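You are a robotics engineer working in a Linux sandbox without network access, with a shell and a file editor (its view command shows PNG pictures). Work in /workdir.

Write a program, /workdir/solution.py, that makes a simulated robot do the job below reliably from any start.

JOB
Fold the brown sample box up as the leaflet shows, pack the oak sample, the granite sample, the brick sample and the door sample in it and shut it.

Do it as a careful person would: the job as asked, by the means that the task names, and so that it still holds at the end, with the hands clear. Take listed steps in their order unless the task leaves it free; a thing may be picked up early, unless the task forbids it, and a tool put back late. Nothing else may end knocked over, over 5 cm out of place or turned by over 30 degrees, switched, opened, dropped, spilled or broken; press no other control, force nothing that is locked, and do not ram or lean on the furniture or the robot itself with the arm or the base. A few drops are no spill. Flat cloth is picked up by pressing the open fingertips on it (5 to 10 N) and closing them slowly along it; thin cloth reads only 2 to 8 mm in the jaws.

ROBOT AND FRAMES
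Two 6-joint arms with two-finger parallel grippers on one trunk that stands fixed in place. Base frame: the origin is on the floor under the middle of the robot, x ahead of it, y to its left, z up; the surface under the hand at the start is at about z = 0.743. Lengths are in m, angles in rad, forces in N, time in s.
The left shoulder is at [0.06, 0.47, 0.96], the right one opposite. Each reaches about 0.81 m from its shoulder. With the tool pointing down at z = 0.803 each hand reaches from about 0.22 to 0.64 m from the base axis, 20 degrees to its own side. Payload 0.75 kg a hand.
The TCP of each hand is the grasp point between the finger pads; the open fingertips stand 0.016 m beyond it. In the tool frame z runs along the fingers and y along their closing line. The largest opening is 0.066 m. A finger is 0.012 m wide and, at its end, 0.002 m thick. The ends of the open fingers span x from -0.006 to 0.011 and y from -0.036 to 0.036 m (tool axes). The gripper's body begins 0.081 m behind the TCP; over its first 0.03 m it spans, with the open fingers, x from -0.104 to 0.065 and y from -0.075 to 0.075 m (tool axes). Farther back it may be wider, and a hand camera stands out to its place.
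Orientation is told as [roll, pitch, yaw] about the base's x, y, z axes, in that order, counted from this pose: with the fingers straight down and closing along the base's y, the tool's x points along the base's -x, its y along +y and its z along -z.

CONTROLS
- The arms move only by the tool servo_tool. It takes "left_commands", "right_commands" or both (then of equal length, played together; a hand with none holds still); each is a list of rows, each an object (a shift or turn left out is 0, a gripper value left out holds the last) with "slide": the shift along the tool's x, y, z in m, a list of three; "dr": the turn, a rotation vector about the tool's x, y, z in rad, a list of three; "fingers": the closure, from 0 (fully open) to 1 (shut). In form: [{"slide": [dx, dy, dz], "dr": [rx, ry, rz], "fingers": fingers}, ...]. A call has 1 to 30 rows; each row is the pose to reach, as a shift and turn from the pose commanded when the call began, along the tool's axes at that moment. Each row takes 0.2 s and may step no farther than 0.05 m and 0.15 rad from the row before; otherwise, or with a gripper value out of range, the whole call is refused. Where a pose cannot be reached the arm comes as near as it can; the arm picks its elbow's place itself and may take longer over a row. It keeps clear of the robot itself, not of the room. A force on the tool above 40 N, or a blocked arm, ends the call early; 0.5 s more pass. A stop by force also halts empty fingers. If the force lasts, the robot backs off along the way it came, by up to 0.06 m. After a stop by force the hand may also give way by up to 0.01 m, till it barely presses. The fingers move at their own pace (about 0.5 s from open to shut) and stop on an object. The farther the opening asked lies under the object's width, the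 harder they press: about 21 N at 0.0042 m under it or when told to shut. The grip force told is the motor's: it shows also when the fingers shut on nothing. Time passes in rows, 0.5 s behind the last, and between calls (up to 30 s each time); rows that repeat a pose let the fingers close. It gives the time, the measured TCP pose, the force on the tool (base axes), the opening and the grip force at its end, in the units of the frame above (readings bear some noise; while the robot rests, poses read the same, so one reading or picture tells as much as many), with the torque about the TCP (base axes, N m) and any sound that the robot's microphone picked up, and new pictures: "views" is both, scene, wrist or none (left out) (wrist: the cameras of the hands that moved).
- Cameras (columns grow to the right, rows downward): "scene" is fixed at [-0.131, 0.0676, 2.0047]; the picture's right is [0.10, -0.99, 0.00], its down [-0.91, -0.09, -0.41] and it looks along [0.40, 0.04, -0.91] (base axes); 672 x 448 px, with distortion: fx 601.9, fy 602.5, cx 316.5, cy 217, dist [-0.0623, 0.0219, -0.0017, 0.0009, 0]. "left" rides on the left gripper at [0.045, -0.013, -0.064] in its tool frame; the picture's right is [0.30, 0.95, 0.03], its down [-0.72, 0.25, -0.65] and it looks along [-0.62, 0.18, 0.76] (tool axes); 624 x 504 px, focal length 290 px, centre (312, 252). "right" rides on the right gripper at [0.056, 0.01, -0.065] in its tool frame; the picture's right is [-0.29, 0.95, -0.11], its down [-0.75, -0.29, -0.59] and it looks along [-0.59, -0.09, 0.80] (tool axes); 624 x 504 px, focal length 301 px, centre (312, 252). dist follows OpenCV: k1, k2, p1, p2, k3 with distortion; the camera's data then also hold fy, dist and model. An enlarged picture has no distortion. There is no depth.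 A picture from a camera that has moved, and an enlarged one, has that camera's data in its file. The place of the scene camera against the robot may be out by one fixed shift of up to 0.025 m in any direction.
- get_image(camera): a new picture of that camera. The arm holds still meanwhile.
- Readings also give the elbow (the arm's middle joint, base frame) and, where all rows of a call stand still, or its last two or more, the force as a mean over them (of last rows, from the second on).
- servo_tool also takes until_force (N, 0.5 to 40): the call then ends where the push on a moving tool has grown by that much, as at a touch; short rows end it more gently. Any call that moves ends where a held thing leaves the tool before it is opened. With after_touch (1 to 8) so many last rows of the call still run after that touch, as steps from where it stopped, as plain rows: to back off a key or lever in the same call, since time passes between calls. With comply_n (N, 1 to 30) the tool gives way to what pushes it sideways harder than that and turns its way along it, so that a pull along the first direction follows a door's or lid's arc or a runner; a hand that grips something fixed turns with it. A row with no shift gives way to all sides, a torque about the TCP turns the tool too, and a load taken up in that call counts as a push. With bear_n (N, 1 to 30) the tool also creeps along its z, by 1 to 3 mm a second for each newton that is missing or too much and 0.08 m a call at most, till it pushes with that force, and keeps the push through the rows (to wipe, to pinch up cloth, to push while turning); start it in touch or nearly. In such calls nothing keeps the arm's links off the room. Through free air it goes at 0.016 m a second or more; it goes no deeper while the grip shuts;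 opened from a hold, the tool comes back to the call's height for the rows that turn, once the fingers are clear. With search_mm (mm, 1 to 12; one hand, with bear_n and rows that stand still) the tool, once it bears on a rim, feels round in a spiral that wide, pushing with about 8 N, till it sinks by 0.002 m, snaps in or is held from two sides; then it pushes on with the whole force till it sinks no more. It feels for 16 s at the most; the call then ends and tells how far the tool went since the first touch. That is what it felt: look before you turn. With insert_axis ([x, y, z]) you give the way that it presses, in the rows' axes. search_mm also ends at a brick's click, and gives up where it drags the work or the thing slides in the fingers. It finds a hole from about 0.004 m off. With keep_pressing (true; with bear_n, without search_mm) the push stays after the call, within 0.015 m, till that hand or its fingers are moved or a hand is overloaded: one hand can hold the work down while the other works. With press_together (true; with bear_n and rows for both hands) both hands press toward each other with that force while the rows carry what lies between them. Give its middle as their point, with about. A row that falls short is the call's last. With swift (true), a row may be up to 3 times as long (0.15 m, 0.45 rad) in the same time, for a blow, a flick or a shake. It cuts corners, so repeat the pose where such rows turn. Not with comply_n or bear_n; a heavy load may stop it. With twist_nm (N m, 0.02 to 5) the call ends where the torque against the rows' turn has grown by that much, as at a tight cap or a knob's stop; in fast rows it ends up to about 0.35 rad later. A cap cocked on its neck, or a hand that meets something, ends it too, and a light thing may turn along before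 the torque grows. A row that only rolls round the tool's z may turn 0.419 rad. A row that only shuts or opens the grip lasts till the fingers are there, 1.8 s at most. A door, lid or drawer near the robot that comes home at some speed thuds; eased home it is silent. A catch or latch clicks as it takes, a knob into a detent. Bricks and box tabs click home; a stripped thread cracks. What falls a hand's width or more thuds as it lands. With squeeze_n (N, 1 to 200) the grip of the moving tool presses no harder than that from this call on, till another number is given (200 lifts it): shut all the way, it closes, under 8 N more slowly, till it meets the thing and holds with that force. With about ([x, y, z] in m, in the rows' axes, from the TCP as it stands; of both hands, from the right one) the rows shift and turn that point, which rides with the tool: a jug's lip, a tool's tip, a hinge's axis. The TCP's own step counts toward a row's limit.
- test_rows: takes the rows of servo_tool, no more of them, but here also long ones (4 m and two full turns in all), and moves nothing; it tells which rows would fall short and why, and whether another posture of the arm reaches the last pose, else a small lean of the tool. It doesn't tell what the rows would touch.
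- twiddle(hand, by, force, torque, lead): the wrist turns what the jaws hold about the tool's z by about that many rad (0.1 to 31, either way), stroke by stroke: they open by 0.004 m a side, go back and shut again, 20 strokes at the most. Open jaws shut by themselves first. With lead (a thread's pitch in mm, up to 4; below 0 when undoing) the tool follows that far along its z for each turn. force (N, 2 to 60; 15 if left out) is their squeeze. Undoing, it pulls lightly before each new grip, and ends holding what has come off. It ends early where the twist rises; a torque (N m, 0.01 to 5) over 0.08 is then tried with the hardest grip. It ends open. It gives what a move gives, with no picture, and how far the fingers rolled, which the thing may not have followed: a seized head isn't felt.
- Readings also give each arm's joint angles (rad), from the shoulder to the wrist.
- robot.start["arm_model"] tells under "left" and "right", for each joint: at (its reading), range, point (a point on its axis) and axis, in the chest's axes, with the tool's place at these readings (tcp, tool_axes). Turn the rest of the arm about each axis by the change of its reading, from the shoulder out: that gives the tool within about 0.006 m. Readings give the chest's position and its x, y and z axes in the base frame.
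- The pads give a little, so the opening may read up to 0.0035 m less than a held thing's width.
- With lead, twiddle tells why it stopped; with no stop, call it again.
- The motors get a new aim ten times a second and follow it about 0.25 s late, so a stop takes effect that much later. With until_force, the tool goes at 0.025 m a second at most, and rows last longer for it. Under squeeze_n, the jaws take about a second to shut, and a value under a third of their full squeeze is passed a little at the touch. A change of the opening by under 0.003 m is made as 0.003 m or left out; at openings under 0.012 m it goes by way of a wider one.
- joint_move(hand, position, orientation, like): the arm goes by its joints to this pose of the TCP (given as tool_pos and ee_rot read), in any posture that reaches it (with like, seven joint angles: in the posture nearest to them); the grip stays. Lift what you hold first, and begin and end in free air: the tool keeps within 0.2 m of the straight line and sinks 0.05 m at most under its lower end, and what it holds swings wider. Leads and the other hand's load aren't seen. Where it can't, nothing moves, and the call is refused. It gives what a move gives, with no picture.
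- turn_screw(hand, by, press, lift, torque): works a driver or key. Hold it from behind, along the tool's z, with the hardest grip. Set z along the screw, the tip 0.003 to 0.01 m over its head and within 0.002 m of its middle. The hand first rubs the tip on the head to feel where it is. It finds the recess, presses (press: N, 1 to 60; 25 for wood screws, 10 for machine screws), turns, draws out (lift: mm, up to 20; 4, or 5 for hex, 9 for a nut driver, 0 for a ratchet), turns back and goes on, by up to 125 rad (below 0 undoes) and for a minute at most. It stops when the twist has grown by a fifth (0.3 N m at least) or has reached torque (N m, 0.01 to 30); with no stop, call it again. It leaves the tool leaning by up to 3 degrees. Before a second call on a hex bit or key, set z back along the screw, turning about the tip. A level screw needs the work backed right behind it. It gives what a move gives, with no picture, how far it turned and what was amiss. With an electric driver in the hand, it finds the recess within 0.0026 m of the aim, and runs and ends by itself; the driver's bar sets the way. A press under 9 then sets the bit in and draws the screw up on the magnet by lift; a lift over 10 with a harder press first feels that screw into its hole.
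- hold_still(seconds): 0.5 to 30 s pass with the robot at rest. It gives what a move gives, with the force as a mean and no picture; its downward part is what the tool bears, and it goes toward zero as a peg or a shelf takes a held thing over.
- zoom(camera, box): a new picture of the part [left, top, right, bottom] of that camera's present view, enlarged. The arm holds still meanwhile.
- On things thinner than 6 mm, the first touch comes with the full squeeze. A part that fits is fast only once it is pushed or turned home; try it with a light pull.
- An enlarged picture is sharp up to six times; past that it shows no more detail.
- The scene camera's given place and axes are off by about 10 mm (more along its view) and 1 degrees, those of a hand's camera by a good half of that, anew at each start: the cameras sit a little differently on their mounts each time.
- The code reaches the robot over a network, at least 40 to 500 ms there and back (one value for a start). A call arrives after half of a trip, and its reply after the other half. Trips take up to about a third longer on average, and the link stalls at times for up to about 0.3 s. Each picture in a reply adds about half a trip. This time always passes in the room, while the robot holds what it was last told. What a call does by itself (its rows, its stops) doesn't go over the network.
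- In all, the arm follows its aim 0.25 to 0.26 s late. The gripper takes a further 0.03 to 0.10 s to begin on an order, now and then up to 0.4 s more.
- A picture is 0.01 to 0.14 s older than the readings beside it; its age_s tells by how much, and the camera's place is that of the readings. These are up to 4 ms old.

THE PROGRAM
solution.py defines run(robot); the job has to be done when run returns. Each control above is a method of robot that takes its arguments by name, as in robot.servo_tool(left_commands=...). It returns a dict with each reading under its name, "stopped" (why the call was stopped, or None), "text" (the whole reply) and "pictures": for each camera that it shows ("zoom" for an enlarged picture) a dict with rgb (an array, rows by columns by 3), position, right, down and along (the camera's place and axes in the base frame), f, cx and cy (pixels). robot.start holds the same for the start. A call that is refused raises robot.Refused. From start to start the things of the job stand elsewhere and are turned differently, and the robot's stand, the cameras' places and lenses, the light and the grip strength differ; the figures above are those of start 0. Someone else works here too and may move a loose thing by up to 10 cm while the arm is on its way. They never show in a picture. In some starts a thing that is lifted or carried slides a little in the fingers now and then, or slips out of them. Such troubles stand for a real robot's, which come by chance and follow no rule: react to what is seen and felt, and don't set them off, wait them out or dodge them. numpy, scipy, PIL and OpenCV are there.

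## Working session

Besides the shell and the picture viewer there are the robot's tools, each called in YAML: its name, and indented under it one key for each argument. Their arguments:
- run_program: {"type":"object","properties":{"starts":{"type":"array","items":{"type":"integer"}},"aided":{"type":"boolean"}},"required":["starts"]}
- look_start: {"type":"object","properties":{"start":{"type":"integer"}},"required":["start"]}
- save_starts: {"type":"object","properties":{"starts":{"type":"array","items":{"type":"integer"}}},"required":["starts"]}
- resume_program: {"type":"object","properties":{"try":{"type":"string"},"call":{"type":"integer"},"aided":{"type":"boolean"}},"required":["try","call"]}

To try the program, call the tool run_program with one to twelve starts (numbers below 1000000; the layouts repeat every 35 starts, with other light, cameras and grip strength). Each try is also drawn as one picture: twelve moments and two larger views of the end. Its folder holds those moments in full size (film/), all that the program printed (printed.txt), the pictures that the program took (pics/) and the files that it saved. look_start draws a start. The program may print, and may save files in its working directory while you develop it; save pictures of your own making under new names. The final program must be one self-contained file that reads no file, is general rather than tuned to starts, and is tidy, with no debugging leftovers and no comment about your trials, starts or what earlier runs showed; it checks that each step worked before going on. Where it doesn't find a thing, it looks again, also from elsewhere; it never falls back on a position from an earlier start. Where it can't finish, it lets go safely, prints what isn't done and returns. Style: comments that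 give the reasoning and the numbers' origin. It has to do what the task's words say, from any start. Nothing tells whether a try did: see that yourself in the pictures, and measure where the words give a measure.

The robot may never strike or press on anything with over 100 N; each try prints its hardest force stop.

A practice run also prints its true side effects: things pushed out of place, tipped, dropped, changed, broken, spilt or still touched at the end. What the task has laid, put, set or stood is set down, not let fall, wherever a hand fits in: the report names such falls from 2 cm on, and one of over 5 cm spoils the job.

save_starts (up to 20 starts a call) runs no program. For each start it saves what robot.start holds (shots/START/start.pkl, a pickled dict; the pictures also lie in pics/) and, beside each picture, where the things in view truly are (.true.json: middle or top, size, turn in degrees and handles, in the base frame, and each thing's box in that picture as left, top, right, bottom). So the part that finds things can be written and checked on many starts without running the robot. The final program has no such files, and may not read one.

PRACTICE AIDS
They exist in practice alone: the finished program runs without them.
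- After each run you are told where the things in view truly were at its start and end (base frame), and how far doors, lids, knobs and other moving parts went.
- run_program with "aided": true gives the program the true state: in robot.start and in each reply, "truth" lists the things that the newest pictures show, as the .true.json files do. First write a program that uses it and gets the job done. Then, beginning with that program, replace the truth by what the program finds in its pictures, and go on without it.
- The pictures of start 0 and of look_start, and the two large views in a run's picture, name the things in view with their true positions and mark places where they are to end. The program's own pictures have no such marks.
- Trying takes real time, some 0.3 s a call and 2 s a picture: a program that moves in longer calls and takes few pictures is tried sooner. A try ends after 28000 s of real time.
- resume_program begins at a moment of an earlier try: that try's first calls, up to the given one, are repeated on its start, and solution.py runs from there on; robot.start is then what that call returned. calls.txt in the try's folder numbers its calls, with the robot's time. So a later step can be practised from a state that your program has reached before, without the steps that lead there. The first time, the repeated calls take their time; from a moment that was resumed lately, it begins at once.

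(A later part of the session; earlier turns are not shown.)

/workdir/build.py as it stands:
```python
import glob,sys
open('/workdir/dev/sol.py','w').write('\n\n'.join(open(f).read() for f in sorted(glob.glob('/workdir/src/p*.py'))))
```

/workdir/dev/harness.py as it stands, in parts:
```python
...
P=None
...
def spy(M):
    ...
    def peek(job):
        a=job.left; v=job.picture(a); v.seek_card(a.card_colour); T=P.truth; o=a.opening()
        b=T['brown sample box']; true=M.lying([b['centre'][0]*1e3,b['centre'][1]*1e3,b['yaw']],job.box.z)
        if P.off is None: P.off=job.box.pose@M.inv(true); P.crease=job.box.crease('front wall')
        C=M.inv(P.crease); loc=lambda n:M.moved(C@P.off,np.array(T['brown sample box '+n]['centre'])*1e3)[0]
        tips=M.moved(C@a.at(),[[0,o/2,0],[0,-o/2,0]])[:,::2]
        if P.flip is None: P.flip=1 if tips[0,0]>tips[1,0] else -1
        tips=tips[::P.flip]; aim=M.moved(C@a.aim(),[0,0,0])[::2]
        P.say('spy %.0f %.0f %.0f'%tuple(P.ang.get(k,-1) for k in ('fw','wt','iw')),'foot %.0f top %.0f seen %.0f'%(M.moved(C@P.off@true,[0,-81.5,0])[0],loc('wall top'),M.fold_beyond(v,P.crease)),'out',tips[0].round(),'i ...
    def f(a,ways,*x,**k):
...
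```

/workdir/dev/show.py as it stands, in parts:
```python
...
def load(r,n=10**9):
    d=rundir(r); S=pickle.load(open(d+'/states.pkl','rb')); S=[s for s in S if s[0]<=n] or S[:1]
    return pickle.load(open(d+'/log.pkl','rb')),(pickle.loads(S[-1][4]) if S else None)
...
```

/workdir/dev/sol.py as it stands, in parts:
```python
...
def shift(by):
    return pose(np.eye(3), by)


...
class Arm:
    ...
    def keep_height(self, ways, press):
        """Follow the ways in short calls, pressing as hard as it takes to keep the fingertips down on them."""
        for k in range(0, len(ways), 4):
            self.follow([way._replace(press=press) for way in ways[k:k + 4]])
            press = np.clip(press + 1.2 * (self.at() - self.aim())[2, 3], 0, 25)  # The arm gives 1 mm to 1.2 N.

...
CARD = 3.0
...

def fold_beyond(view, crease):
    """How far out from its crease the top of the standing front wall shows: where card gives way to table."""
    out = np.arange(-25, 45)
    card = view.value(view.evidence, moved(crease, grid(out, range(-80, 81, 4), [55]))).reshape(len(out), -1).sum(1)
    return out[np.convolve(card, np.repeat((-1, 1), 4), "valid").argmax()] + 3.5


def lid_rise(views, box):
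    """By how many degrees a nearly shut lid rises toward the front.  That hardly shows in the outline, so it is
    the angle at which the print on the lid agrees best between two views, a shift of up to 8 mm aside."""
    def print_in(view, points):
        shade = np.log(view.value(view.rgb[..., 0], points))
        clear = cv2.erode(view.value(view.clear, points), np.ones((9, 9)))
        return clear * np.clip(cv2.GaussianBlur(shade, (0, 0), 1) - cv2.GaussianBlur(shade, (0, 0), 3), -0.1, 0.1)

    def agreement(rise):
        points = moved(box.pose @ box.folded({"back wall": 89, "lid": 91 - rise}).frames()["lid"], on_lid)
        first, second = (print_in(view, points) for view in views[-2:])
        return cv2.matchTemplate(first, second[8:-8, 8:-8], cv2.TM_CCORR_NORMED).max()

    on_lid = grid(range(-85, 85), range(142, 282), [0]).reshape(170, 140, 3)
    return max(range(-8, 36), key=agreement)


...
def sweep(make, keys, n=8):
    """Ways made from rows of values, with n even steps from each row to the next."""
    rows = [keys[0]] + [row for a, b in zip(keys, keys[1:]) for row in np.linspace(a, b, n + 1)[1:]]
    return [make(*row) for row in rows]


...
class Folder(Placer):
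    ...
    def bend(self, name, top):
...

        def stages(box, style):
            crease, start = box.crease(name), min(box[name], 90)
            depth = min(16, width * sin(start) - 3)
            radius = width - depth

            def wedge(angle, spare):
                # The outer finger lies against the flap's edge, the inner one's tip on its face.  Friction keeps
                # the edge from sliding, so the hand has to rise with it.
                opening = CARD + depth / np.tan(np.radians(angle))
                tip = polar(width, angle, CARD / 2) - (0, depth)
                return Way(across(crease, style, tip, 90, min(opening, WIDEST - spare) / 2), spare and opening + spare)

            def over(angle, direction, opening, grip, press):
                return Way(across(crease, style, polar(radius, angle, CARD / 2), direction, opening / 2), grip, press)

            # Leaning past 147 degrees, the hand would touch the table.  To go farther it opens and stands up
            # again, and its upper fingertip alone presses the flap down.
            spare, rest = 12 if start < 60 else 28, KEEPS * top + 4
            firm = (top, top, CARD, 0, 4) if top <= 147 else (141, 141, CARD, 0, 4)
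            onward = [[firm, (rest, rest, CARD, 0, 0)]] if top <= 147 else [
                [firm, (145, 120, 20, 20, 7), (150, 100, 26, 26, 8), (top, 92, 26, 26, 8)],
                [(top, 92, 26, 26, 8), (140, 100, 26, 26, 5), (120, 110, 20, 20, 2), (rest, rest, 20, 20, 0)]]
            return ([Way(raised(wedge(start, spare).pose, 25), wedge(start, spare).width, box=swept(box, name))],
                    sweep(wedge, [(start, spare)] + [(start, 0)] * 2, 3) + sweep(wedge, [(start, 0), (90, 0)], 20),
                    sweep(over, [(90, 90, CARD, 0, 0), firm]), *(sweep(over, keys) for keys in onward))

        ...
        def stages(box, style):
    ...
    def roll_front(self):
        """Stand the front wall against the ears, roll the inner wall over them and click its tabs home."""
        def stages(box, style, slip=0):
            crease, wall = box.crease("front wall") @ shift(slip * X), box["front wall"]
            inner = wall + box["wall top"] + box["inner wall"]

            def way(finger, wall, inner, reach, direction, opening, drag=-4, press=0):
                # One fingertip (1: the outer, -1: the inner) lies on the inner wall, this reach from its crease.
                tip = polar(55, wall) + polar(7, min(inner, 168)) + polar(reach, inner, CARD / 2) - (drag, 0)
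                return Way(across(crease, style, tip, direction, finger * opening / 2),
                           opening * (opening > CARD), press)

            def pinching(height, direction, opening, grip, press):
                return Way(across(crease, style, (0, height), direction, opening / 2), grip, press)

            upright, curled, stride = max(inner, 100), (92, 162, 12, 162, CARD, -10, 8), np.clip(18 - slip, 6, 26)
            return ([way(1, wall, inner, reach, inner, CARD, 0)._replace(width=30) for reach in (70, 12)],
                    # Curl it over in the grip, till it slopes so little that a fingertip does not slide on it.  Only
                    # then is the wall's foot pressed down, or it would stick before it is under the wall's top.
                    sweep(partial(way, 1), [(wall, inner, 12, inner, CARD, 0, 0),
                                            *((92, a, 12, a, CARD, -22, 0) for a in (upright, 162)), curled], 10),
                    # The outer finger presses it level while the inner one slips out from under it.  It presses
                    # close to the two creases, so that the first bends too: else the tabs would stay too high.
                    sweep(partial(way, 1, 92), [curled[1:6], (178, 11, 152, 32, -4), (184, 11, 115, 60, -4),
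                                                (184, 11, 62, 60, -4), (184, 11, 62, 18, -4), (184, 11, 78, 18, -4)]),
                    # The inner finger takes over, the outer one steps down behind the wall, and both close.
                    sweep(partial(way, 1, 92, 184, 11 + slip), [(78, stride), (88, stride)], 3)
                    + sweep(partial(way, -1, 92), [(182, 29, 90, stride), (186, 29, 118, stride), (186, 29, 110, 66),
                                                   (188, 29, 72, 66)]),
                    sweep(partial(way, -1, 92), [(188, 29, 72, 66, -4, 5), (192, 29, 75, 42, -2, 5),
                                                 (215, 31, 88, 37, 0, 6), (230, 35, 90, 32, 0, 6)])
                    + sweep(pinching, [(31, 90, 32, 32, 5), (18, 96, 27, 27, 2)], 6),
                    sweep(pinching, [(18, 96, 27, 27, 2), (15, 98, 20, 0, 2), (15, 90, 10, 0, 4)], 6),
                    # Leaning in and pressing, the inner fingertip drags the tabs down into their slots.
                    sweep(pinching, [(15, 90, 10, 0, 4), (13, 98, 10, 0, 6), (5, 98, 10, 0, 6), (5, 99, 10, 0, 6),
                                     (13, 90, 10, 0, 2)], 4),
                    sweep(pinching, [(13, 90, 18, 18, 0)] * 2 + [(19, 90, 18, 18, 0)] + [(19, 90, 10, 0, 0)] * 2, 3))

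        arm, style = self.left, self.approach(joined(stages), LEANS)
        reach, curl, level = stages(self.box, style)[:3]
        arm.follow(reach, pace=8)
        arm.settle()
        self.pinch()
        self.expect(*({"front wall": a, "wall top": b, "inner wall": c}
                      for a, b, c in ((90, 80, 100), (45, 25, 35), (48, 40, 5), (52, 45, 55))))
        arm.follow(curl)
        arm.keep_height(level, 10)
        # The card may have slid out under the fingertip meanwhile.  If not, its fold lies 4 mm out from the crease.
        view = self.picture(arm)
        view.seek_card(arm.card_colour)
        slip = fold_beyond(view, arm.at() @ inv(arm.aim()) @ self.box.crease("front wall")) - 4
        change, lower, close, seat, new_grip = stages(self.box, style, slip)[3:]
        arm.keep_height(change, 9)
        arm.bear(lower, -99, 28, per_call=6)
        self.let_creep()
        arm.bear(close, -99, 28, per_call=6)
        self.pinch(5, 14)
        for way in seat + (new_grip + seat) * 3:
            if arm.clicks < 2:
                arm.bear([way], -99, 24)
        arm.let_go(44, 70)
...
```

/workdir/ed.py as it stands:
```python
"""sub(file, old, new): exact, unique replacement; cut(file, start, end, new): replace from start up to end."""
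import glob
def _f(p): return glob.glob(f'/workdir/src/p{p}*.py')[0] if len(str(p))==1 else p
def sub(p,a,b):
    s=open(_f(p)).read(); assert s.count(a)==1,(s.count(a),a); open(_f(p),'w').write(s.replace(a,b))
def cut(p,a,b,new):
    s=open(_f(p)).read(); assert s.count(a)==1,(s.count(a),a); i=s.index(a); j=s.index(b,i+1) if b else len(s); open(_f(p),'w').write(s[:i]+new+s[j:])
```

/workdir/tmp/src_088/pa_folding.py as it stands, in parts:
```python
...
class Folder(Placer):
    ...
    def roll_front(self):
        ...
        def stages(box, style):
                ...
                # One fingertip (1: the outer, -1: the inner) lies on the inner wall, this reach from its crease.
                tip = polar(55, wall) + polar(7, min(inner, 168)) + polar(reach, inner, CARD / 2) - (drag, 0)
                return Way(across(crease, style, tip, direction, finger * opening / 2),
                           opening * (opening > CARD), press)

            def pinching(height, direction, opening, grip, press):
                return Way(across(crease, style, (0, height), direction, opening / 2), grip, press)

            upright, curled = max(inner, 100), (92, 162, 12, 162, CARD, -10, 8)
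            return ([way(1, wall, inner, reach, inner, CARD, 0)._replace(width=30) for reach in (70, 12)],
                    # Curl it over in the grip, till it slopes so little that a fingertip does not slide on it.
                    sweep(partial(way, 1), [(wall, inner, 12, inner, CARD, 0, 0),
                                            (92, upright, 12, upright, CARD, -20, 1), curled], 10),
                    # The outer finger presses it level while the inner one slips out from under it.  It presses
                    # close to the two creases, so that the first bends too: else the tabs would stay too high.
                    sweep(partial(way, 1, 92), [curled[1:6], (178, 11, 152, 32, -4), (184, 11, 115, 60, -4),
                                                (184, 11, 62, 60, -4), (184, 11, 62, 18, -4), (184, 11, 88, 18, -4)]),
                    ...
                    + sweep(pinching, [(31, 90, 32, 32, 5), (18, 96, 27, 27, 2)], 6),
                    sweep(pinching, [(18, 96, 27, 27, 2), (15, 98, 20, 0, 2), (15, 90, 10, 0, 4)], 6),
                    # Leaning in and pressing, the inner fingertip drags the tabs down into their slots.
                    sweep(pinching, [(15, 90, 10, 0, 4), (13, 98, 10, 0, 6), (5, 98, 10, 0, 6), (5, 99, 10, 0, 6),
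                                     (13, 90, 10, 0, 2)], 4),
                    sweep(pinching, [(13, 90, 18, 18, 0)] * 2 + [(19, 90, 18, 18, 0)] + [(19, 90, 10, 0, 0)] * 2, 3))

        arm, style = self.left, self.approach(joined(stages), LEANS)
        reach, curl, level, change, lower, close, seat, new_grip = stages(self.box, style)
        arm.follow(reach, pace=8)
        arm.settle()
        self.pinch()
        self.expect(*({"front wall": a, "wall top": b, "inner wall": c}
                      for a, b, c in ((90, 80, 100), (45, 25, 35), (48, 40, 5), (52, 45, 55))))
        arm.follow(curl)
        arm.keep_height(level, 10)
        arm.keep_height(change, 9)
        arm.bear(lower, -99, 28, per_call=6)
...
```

```bash
cd /workdir && cp tmp/sol_096.py solution.py; R=$(ls -d runs/1*| tail -1 | cut -c6-8); for d in runs/${R}_*; do echo $d; sed -n '/lock_front/,$p' $d/log.txt | grep "SETBACK\|heard\|FAILED\|DONE\|STOP.*force\|look" | cut -c1-110; done
```

```text
runs/104_start198
374 894s    look 441 377 7.0 (d4,-5,-1 t0) n422 0.88 F7
422 971s    SETBACK in roll_front forced 2
429 985s  look 439 389 6.1 (d5,-2,-1 t0) fw=50/53 wt=40/58 iw=56/34 rs=87/87 n526 0.89 F17
435 1010s    look 439 387 6.1 (d5,-4,-1 t0) n509 0.91 F8
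491 1103s    SETBACK in roll_front the fingers have not got hold of the card
496 1115s  look 435 454 7.1 (d6,-2,-1 t0) fw=43/45 wt=32/50 iw=46/26 n479 0.89 F24
554 1211s    SETBACK in roll_front the fingers have not got hold of the card
559 1224s  look 424 520 7.7 (d6,-2,-1 t0) fw=46/48 wt=30/46 rs=85/85 n459 0.87 F25
572 1263s    look 441 479 8.2 (d6,-4,-1 t0) n530 0.90 F7
578 1282s    look 441 480 8.2 (d6,-3,-1 t0) n527 0.90 F8
637 1367s    STOP stopped in row 1 (left hand): the force on the tool passed its limit at 45 N (the readings a
637 1367s    SETBACK in bear stopped in row 1 (left hand): the force on the tool passed its limit at 45 N (the
644 1381s  look 439 544 6.5 (d8,-4,-2 t0) fw=49/51 wt=21/23 iw=33/27 ls=82/83 n500 0.87 F36
656 1419s    look 440 479 7.7 (d6,-5,-1 t0) rs=83/84 ls=86/86 n502 0.89 F6
707 1508s    SETBACK in roll_front the fingers have not got hold of the card
712 1521s  look 436 545 8.3 (d7,-4,-2 t0) fw=38/40 wt=27/33 iw=35/29 n478 0.88 F26
724 1555s    look 455 500 15.8 (d7,-5,-1 t0) rs=80/83 n479 0.88 F6
774 1634s    SETBACK in roll_front the fingers have not got hold of the card
774 1634s  FAILED [('run', 98), ('attempt', 2117)] GiveUp(Setback('the fingers have not got hold of the card')
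runs/104_start301
435 1015s    ! heard: click, click
442 1029s   look 452 322 -8.5 (d6,-3,-0 t0) fw=90/90 wt=88/80 iw=100/100 rs=89/89 ls=89/89 rfe=85/90 lfe=85/90
442 1029s  DONE 452 322 -8.5 (d6,-3,-0 t0)
runs/104_start302
371 921s    look 408 277 -9.2 (d-3,1,-0 t0) n247 0.91 F7
407 972s    SETBACK in roll_front forced 1
412 982s  look 412 283 -9.9 (d-1,4,0 t0) fw=48/52 wt=28/51 iw=33/5 rs=86/87 n355 0.94 F15
469 1067s    ! heard: click, click
476 1080s   look 412 285 -10.6 (d-1,1,0 t0) fw=89/90 wt=88/80 iw=100/100 rs=89/89 ls=89/89 rfe=84/90 lfe=84/90
476 1080s  DONE 412 285 -10.6 (d-1,1,0 t0)
runs/104_start303
358 879s    look 444 378 7.2 (d5,-5,-2 t0) n290 0.94 F7
406 964s    SETBACK in roll_front forced 2
413 979s  look 440 396 6.9 (d4,-0,-1 t0) fw=48/52 wt=39/57 iw=58/35 rs=86/87 n406 0.95 F15
464 1079s    SETBACK in roll_front the fingers have not got hold of the card
469 1092s  look 434 440 7.5 (d6,-4,-2 t0) fw=33/34 iw=43/29 n436 0.96 F19
522 1200s    SETBACK in roll_front the fingers have not got hold of the card
527 1214s  look 427 493 8.4 (d7,-4,-1 t0) lfe=85/82 n436 0.97 F19
578 1310s    SETBACK in roll_front the fingers have not got hold of the card
583 1323s  look 418 545 9.2 (d7,-4,-1 t0) lfe=79/81 n434 0.96 F22
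595 1358s    look 443 501 16.6 (d7,-4,-1 t0) lfe=79/84 n402 0.95 F6
646 1453s    SETBACK in roll_front the fingers have not got hold of the card
651 1466s  look 426 547 17.1 (d8,-5,-1 t0) iw=54/30 n396 0.96 F19
664 1504s    look 443 501 16.4 (d7,-5,-2 t0) fw=37/34 n375 0.88 F6
670 1523s    look 442 501 16.4 (d6,-5,-2 t0) n353 0.87 F6
680 1540s    SETBACK in roll_front the fingers have not got hold of the card
680 1540s  FAILED [('run', 98), ('attempt', 2117)] GiveUp(Setback('the fingers have not got hold of the card')
runs/104_start304
357 827s    look 394 278 -7.1 (d1,2,-0 t0) rs=86/87 n361 0.95 F7
414 912s    ! heard: click, click
421 924s   look 393 272 -6.8 (d2,1,0 t0) fw=90/90 wt=88/79 iw=100/100 rs=89/89 ls=88/89 rfe=85/90 lfe=84/90 n3
421 924s  DONE 393 272 -6.8 (d2,1,0 t0)
runs/104_start305
414 920s    look 352 356 6.6 (d-11,2,1 t0) n362 0.89 F5
462 994s    SETBACK in roll_front forced 2
469 1006s  look 353 370 6.3 (d-11,3,0 t0) fw=51/52 wt=40/57 iw=53/34 rs=85/87 n432 0.94 F25
520 1086s    SETBACK in roll_front the fingers have not got hold of the card
527 1099s  look 345 423 6.9 (d-12,1,1 t0) fw=28/25 wt=28/56 iw=43/24 rs=83/85 n450 0.92 F17
539 1130s    look 334 338 7.7 (d-10,2,1 t0) rs=86/87 n426 0.91 F6
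597 1212s    SETBACK in roll_front the fingers have not got hold of the card
604 1224s  look 326 411 7.6 (d-11,2,1 t0) fw=24/24 wt=33/52 iw=39/24 lbe=-6/-7 n458 0.97 F7
616 1255s    look 333 338 7.9 (d-10,2,1 t0) n440 0.93 F5
674 1337s    SETBACK in roll_front the fingers have not got hold of the card
681 1349s  look 323 409 7.8 (d-12,3,1 t0) wt=33/55 rs=83/85 lfe=84/81 n443 0.97 F11
693 1380s    look 336 343 7.9 (d-10,3,1 t0) rs=86/87 n446 0.95 F7
744 1455s    SETBACK in roll_front the fingers have not got hold of the card
751 1467s  look 326 415 8.0 (d-11,2,1 t0) wt=36/52 ls=83/85 n444 0.95 F7
763 1499s    look 333 339 7.6 (d-10,2,1 t0) fw=21/23 n440 0.94 F5
814 1574s    SETBACK in roll_front the fingers have not got hold of the card
814 1574s  FAILED [('run', 98), ('attempt', 2117)] GiveUp(Setback('the fingers have not got hold of the card')
runs/104_start306
370 959s    look 439 298 -7.9 (d-1,-4,-1 t0) n245 0.98 F7
429 1059s    ! heard: click, click
436 1074s   look 437 286 -8.2 (d0,-5,-0 t0) fw=90/90 wt=88/80 iw=100/100 rs=91/89 ls=87/89 rfe=86/90 lfe=85/90
436 1074s  DONE 437 286 -8.2 (d0,-5,-0 t0)
runs/104_start307
406 945s    look 439 337 -1.3 (d3,-3,-1 t0) n359 0.95 F8
442 998s    SETBACK in roll_front forced 1
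447 1010s  look 439 385 -2.9 (d3,-3,-1 t0) fw=25/21 wt=23/59 iw=34/2 rs=85/87 n399 0.92 F17
459 1042s    look 440 360 -0.7 (d3,-3,-1 t0) fw=23/21 n391 0.97 F9
509 1120s    SETBACK in roll_front the fingers have not got hold of the card
514 1132s  look 447 445 -0.5 (d4,-4,-0 t0) fw=18/19 wt=47/59 iw=11/1 n441 0.94 F11
526 1167s    look 470 380 -0.6 (d4,-3,-1 t0) n375 0.95 F9
576 1245s    SETBACK in roll_front the fingers have not got hold of the card
581 1258s  look 474 469 -0.3 (d3,-3,-0 t0) fw=20/19 wt=25/59 iw=27/1 n389 0.92 F9
593 1292s    look 469 380 -0.4 (d3,-3,-0 t0) n365 0.94 F10
644 1371s    SETBACK in roll_front the fingers have not got hold of the card
649 1384s  look 476 467 -0.1 (d4,-4,-0 t0) wt=48/58 iw=9/1 n438 0.93 F11
662 1422s    look 470 381 -0.7 (d3,-3,-1 t0) n378 0.94 F7
712 1499s    SETBACK in roll_front the fingers have not got hold of the card
717 1512s  look 479 468 -0.3 (d4,-3,-0 t0) wt=26/58 iw=27/1 n399 0.94 F10
730 1548s    look 470 381 -0.3 (d4,-3,-0 t0) n345 0.88 F9
784 1630s    SETBACK in roll_front the fingers have not got hold of the card
784 1630s  FAILED [('run', 98), ('attempt', 2117)] GiveUp(Setback('the fingers have not got hold of the card')
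runs/104_start308
402 1044s    look 333 398 8.6 (d-6,3,1 t5) rs=82/87 rfe=76/85 n507 0.72 F6
448 1132s    SETBACK in roll_front forced 2
455 1146s  look 331 419 8.4 (d-2,-20,0 t1) fw=79/52 wt=90/57 iw=99/34 bw=0/-4 l=0/0 rs=86/87 rfe=85/85 n305 0.
455 1146s    SETBACK in roll_front there is no room for this step
459 1161s  look 325 423 8.4 (d-8,-16,0 t1) rs=79/87 ls=91/86 n292 0.88 F4
493 1242s    SETBACK in roll_front there is no room for this step
499 1266s  look 327 426 8.4 (d-6,-13,0 t1) fw=74/52 rs=83/87 ls=89/86 n235 0.80 F16
499 1266s    SETBACK in roll_front there is no room for this step
504 1282s  look 327 426 8.4 (d-6,-13,0 t1) fw=72/52 n236 0.82 F6
504 1282s    SETBACK in roll_front there is no room for this step
508 1299s  look 325 429 8.4 (d-8,-10,0 t1) lbe=-0/-8 n293 0.86 F4
508 1299s    SETBACK in roll_front there is no room for this step
508 1299s  FAILED [('run', 98), ('attempt', 2117)] GiveUp(NoRoom('there is no room for this step'))
runs/104_start309
370 978s    look 425 262 -16.4 (d2,1,-0 t0) n322 0.92 F8
411 1045s    SETBACK in roll_front forced 1
416 1056s  look 428 269 -16.6 (d2,1,-1 t0) fw=50/52 wt=26/52 iw=35/6 rs=87/87 n457 0.94 F15
473 1158s    ! heard: click, click
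480 1172s   look 429 271 -16.9 (d2,0,0 t0) fw=89/90 wt=88/80 iw=100/99 rs=89/89 ls=89/89 rfe=84/90 lfe=84/90 n
480 1172s  DONE 429 271 -16.9 (d2,0,0 t0)
```

```bash
cd /workdir && f(){ echo "== $1"; grep "spy\|SETBACK\|STOP" runs/104_start$1/log.txt | sed -n '/spy/,$p' | sed -n "$2p" | sed 's/ *spy//; s/\. */ /g; s/ t0//; s/\[ */[/g; s/ \]/]/g; s/ [0-9]*s / /' | cut -c1-88; }; f 307 1,10; f 301 2,11; f 304 2,10; f 306 2,10; f 303 2,24; f 305 14,24
```

```text
== 307
411 50 1 0 foot -0 top 38 seen 16 out [61 46] in [38 66] dz 0 F -3
415 91 66 7 foot 17 top 14 seen 22 out [-0 63] in [-1 61] dz 2 F 16
417 91 76 12 foot 9 top 5 seen 14 out [-9 59] in [-16 45] dz -2 F 8
421 90 84 6 foot 4 top 1 seen 8 out [-16 58] in [-65 29] dz 0 F 2
425 89 92 7 foot 3 top 1 seen 6 out [-19 56] in [-58 76] dz -2 F 5
429 80 91 7 foot 2 top 9 seen -16 out [-15 58] in [-32 63] dz 1 F 3
434 90 89 6 foot -0 top -4 seen 2 out [-29 58] in [-55 53] dz -3 F 0
438 60 70 3 foot -1 top 24 seen 24 out [3 77] in [-54 55] dz 0 F -2
442 19 61 2 foot -48 top 6 seen 26 out [10 27] in [-53 47] dz -6 F 0
442    SETBACK in roll_front forced 1
== 301
387 91 62 11 foot 16 top 12 seen 20 out [-1 63] in [-1 61] dz 1 F 17
389 91 66 16 foot 15 top 10 seen 18 out [-4 61] in [-10 46] dz -1 F 12
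393 91 75 14 foot 8 top 4 seen 10 out [-12 58] in [-62 29] dz 0 F 7
397 90 90 12 foot 7 top 3 seen 18 out [-19 54] in [-57 75] dz -3 F 6
401 81 86 12 foot 7 top 13 seen 18 out [-14 58] in [-32 62] dz 1 F 2
406 83 90 13 foot 8 top 11 seen 16 out [-18 55] in [-23 54] dz -2 F 2
410 84 88 12 foot 12 top 14 seen 20 out [32 76] in [-23 55] dz 0 F 0
414 83 89 14 foot 12 top 15 seen 38 out [40 33] in [-23 54] dz -0 F 4
418 89 95 25 foot 16 top 14 seen 24 out [19 39] in [-19 40] dz 2 F 4
419    STOP stopped in row 6 (left hand): the held thing left the tool; the commanded po
== 304
366 91 63 10 foot 18 top 14 seen 22 out [1 62] in [0 60] dz 0 F 14
368 91 71 14 foot 12 top 8 seen 16 out [-6 59] in [-13 44] dz -2 F 9
372 91 77 10 foot 7 top 3 seen 8 out [-14 58] in [-64 30] dz 1 F 4
376 89 90 9 foot 6 top 4 seen 12 out [-17 56] in [-55 76] dz -2 F 6
380 83 88 10 foot 5 top 9 seen 14 out [-15 58] in [-32 62] dz 0 F 4
385 84 91 11 foot 4 top 6 seen 12 out [-18 56] in [-28 54] dz -2 F 2
389 83 89 10 foot 8 top 11 seen 16 out [29 78] in [-26 57] dz 2 F 2
393 83 90 11 foot 8 top 11 seen 26 out [37 34] in [-26 55] dz 1 F 4
397 89 98 22 foot 11 top 9 seen 14 out [14 39] in [-23 40] dz 1 F 6
== 306
382 91 59 13 foot 18 top 14 seen 24 out [-1 63] in [-2 61] dz 1 F 15
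384 91 62 18 foot 17 top 13 seen 22 out [-3 62] in [-9 47] dz 0 F 12
388 91 74 17 foot 9 top 5 seen 12 out [-12 58] in [-62 29] dz -0 F 9
392 90 89 13 foot 8 top 4 seen -18 out [-18 54] in [-57 75] dz -3 F 4
396 82 84 15 foot 8 top 12 seen 18 out [-16 58] in [-33 62] dz 0 F 2
401 84 88 16 foot 10 top 13 seen 18 out [-17 54] in [-22 53] dz -3 F 3
405 83 86 14 foot 17 top 20 seen 26 out [33 76] in [-21 55] dz 0 F -1
409 83 87 16 foot 18 top 21 seen 34 out [43 33] in [-20 54] dz -0 F 4
413 90 98 23 foot 16 top 13 seen 18 out [18 37] in [-18 38] dz -0 F 5
== 303
369 92 64 8 foot 18 top 13 seen 22 out [-1 62] in [-1 60] dz 1 F 14
371 91 66 15 foot 14 top 9 seen 18 out [-6 60] in [-12 45] dz -1 F 10
375 91 74 14 foot 9 top 5 seen 12 out [-12 58] in [-62 29] dz 0 F 8
379 90 90 10 foot 7 top 3 seen 10 out [-17 55] in [-55 75] dz -3 F 6
383 84 85 9 foot 5 top 8 seen 12 out [-15 58] in [-32 62] dz 1 F 4
388 85 89 12 foot 4 top 5 seen 10 out [-18 56] in [-28 54] dz -2 F 2
392 84 89 11 foot 6 top 8 seen 12 out [28 77] in [-28 55] dz 0 F 2
396 83 89 12 foot 6 top 9 seen 22 out [35 34] in [-27 54] dz 0 F 5
400 88 97 22 foot 9 top 8 seen 12 out [13 39] in [-25 40] dz 2 F 6
401    STOP stopped in row 6 (left hand): the held thing left the tool; the commanded po
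405 89 97 61 foot 3 top 0 seen 0 out [6 17] in [-21 15] dz -1 F 6
406    SETBACK in roll_front forced 2
418 52 57 35 foot -0 top 32 seen 34 out [29 64] in [12 39] dz -0 F 2
422 49 74 38 foot -34 top 1 seen -8 out [-8 53] in [-9 51] dz -9 F 5
424 46 74 39 foot -39 top -3 seen -16 out [-12 52] in [-18 38] dz -9 F 4
428 47 65 35 foot -40 top -5 seen -6 out [-14 58] in [-63 29] dz 0 F -2
432 43 64 37 foot -44 top -4 seen 4 out [-16 57] in [-55 78] dz 0 F 2
436 28 67 40 foot -47 top 2 seen 8 out [-16 57] in [-34 62] dz -0 F -1
441 31 63 38 foot -51 top -3 seen -4 out [-17 57] in [-31 55] dz -2 F -2
445 35 57 35 foot -51 top -6 seen -2 out [25 77] in [-31 55] dz 0 F -2
449 33 52 32 foot -51 top -4 seen 12 out [32 34] in [-31 54] dz -0 F 0
453 34 52 32 foot -51 top -4 seen 2 out [4 33] in [-32 34] dz -5 F -2
457 29 54 32 foot -51 top -2 seen -2 out [5 17] in [-23 14] dz -1 F 6
== 305
462    SETBACK in roll_front forced 2
474 52 57 34 foot -0 top 32 seen 30 out [27 66] in [10 42] dz -0 F 2
478 50 73 38 foot -29 top 4 seen -8 out [-9 54] in [-10 52] dz -8 F 5
480 50 73 39 foot -31 top 3 seen -8 out [-11 54] in [-17 40] dz -7 F 5
484 49 65 35 foot -35 top -0 seen -4 out [-14 59] in [-62 30] dz 1 F -1
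488 42 68 37 foot -38 top 1 seen 8 out [-15 56] in [-54 77] dz -1 F 3
492 25 68 40 foot -43 top 6 seen 12 out [-15 57] in [-32 61] dz -0 F -1
495    STOP stopped in row 3 (left hand): the held thing left the tool; the commanded po
498 25 66 39 foot -50 top -1 seen -4 out [-18 56] in [-30 54] dz -3 F -3
502 31 57 34 foot -50 top -3 seen -4 out [26 75] in [-30 54] dz -1 F -3
506 30 52 32 foot -50 top -2 seen 12 out [32 32] in [-30 53] dz -1 F 1
```

```bash
cd /workdir && cat > tmp/e.py <<'E'
from ed import *
cut(5,'def fold_beyond(','def lid_rise(','')
sub('a','''        def stages(box, style, slip=0):
            crease, wall = box.crease("front wall") @ shift(slip * X), box["front wall"]
''','''        def stages(box, style):
            crease, wall = box.crease("front wall"), box["front wall"]
''')
sub('a',''', curled, stride = max(inner, 100), (92, 162, 12, 162, CARD, -10, 8), np.clip(18 - slip, 6, 26)''',''', curled = max(inner, 100), (92, 162, 12, 162, CARD, -10, 8)''')
cut('a','''(184, 11, 62, 18, -4), (184, 11, 78, 18, -4)]),''','''                    + sweep(pinching, [(31, 90''','''(184, 11, 62, 13, -4), (184, 11, 88, 13, -4)]),
                    # The inner finger takes over, the outer one steps down behind the wall, and both close.  The
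                    # card has by then slid out under the fingertip by some 10 mm.
                    sweep(partial(way, -1, 92), [(182, 34, 90, 13, -14), (186, 34, 118, 13, -14),
                                                 (186, 34, 110, 66, -14), (187, 34, 72, 66, -14)]),
                    sweep(partial(way, -1, 92), [(187, 34, 72, 66, -14, 5), (192, 29, 75, 42, -5, 5),
                                                 (215, 31, 88, 37, 0, 6), (230, 35, 90, 32, 0, 6)])
''')
sub('a','''        reach, curl, level = stages(self.box, style)[:3]
''','''        reach, curl, level, change, lower, close, seat, new_grip = stages(self.box, style)
''')
cut('a','''        # The card may have slid out under''','''        arm.keep_height(change''','')
sub('dev/harness.py',"M.fold_beyond(v,P.crease)","0")
E
PYTHONPATH=. python3 tmp/e.py; python3 build.py; grep -v "spy\| sample \[" runs/104_start308/log.txt | sed -n '/near side 85/,/lock_front/p' | cut -c1-130 | head -60; python3 - <<'E'
import pickle,numpy as np
L=pickle.load(open('/workdir/runs/104_start305/log.pkl','rb')); last=None
for e in L:
    for o in e.get('truth') or []:
        if 'dehum' in o['name'] and (o['name'],o.get('now'))!=last and 'dial' in o['name']: last=(o['name'],o.get('now')); print(e['n'],{k:o.get(k) for k in ('name','centre','now','size')})
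E
```

```text
152 410s  fold_flap near side 85 88 147
152 410s   pry_up near side
152 410s    choose [395. 320.  32.] 0 -1 lee 16
152 410s    slide_to [395. 320.  32.]
155 422s     in_place 0.75
165 446s    look 395 323 32.5 (d-4,6,1 t0) n400 0.92 F5
165 446s    choose [395. 323.  33.] 0 -1 lee 14
187 484s    hangs False 1.00(95) 0.36(25) t0
192 499s   look 397 324 32.8 (d-5,6,1 t0) ls=6/5 rbe=-12/-10 n399 0.91 F31
192 499s   pry_up near side
192 499s    choose [397. 324.  33.] 0 -1 lee 11
211 530s    STOP stopped in row 1 (left hand): the force on the tool passed its limit at 40 N (the readings are from after the 
211 530s    SETBACK in bear stopped in row 1 (left hand): the force on the tool passed its limit at 40 N (the readings are from 
211 530s  let_go 
218 545s  look 399 326 32.9 (d-5,6,1 t0) ls=10/9 n399 0.92 F33
218 545s  fold_flap near side 85 88 147
218 545s   pry_up near side
218 545s    choose [399. 326.  33.] 0 -1 lee 9
239 581s    STOP stopped in row 1 (left hand): the force on the tool passed its limit at 40 N (the readings are from after the 
239 581s    SETBACK in bear stopped in row 1 (left hand): the force on the tool passed its limit at 40 N (the readings are from 
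239 581s  let_go 
246 597s  look 404 330 33.4 (d-5,7,0 t0) ls=22/21 n377 0.89 F31
246 597s  fold_flap near side 85 88 147
246 597s   bend near side 146.7
246 597s    choose [395. 320.  32.] 0 -1 lee 16
246 597s    slide_to [395. 320.  32.]
248 606s     in_place 0.78
258 628s    look 397 319 32.0 (d-4,6,-0 t0) n403 0.94 F6
258 628s    choose [397. 319.  32.] 0 -1 lee 15
274 690s   look 398 319 32.3 (d-5,5,0 t0) ls=86/86 lfe=-9/-8 lbe=-9/-9 n416 0.89 F17
274 690s  fold_ear far front ear 77 85
274 690s   turn_ear far front ear 141.7
274 690s    choose [365. 320.  16.] 0 1 lee 18
274 690s    slide_to [365. 320.  16.]
276 698s     in_place 0.76
285 718s    look 367 318 17.2 (d-4,4,0 t0) n174 0.94 F6
285 718s    choose [367. 318.  17.] 0 1 lee 11
309 788s   look 369 321 16.5 (d-6,5,1 t0) rfe=84/83 n169 0.99 F7
309 788s  fold_ear near front ear 77 85
309 788s   turn_ear near front ear 141.7
309 788s    choose [350. 260.   8.] 0 1 lee 15
309 788s    slide_to [350. 260.   8.]
321 820s    look 350 257 8.3 (d-4,3,0 t0) lbe=-7/-9 n334 0.93 F5
321 820s    choose [350. 257.   8.] 0 1 lee 15
324 830s    in_place 0.78
345 891s   look 350 257 8.5 (d-3,3,1 t0) ls=84/85 lfe=85/84 n329 0.94 F5
345 891s  raise_front 
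345 891s   tip_forward 
345 891s    choose [365. 260.   8.] 0 1 lee -3
345 891s    choose [369. 260.   6.] 0 1 lee -2
345 891s    slide_to [369. 260.   6.]
357 923s    look 368 259 6.5 (d-5,3,1 t0) n256 0.97 F6
357 923s    choose [368. 259.   7.] 0 1 lee -2
357 923s    choose [368. 259.   7.] 0 1 lee -2
386 997s   look 372 225 6.3 (d-4,4,0 t6) fw=43/49 bw=0/-13 l=0/3 rs=78/84 rfe=76/82 lbe=-11/-8 n529 0.69 F25
386 997s  lock_front 
```

View /workdir/runs/104_start305/film.png

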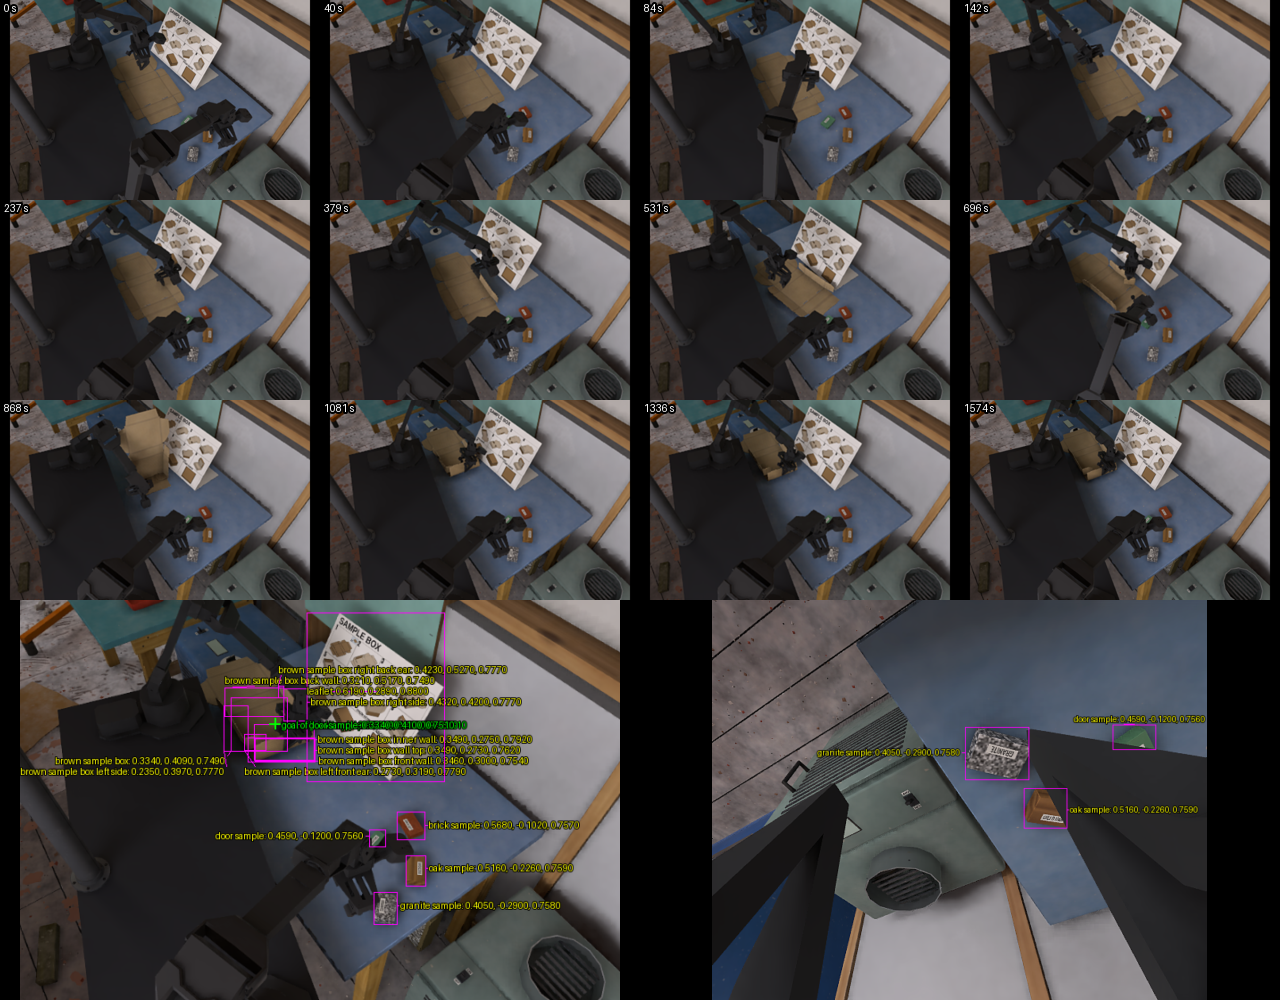

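```bash
cd /workdir && ls && ls src tmp | head -100 && wc -l src/*.py
```

```text
build.py
dev
ed.py
last.sh
lg
ll
mont.py
pics
py
runs
sb
shots
solution.py
src
start0
tmp
src:
p1_geometry.py
p2_arm.py
p3_things.py
p4_vision.py
p5_finding.py
p6_room.py
p7_bench.py
p8_samples.py
p9_placing.py
pa_folding.py
pb_packing.py
pc_job.py

tmp:
D.npy
a.png
a.py
a.txt
a0.txt
a1.txt
b.png
b.txt
base20.pkl
base21.pkl
base22.pkl
base23.pkl
base24.pkl
base25.pkl
base26.pkl
base27.pkl
base28.pkl
base29.pkl
base30.pkl
base31.pkl
c.py
cal
cal.py
cal198.pkl
cmp_0.pkl
cmp_1.pkl
cmp_new.pkl
cmp_old.pkl
col.pkl
col.py
d.py
e.py
err.py
fake
fr.py
j.py
l.py
m.png
m0.png
m12.png
m6.png
o.png
o0.png
o1.png
p0.txt
p1.txt
probe.py
rect.py
rect0.png
rect1.png
res0.pkl
res1.pkl
s123.pkl
sol_080.py
sol_084.py
sol_088.py
sol_096.py
sol_before.py
src_062
src_067
src_088
src_before_regroup
stops.py
stub.py
stub192.py
stub198.py
stubroll.py
syn25.pkl
syn27.pkl
syn28.pkl
syn38.pkl
syn42.pkl
syn46.pkl
syn5.pkl
syn73.pkl
syn75.pkl
syn81.pkl
syn84.pkl
syn88.pkl
t.py
t1.py
t2.py
t3.py
t4.py
t5.py
   130 src/p1_geometry.py
   233 src/p2_arm.py
   118 src/p3_things.py
   206 src/p4_vision.py
   190 src/p5_finding.py
   160 src/p6_room.py
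   165 src/p7_bench.py
   196 src/p8_samples.py
   150 src/p9_placing.py
   309 src/pa_folding.py
    92 src/pb_packing.py
   173 src/pc_job.py
  2122 total
```

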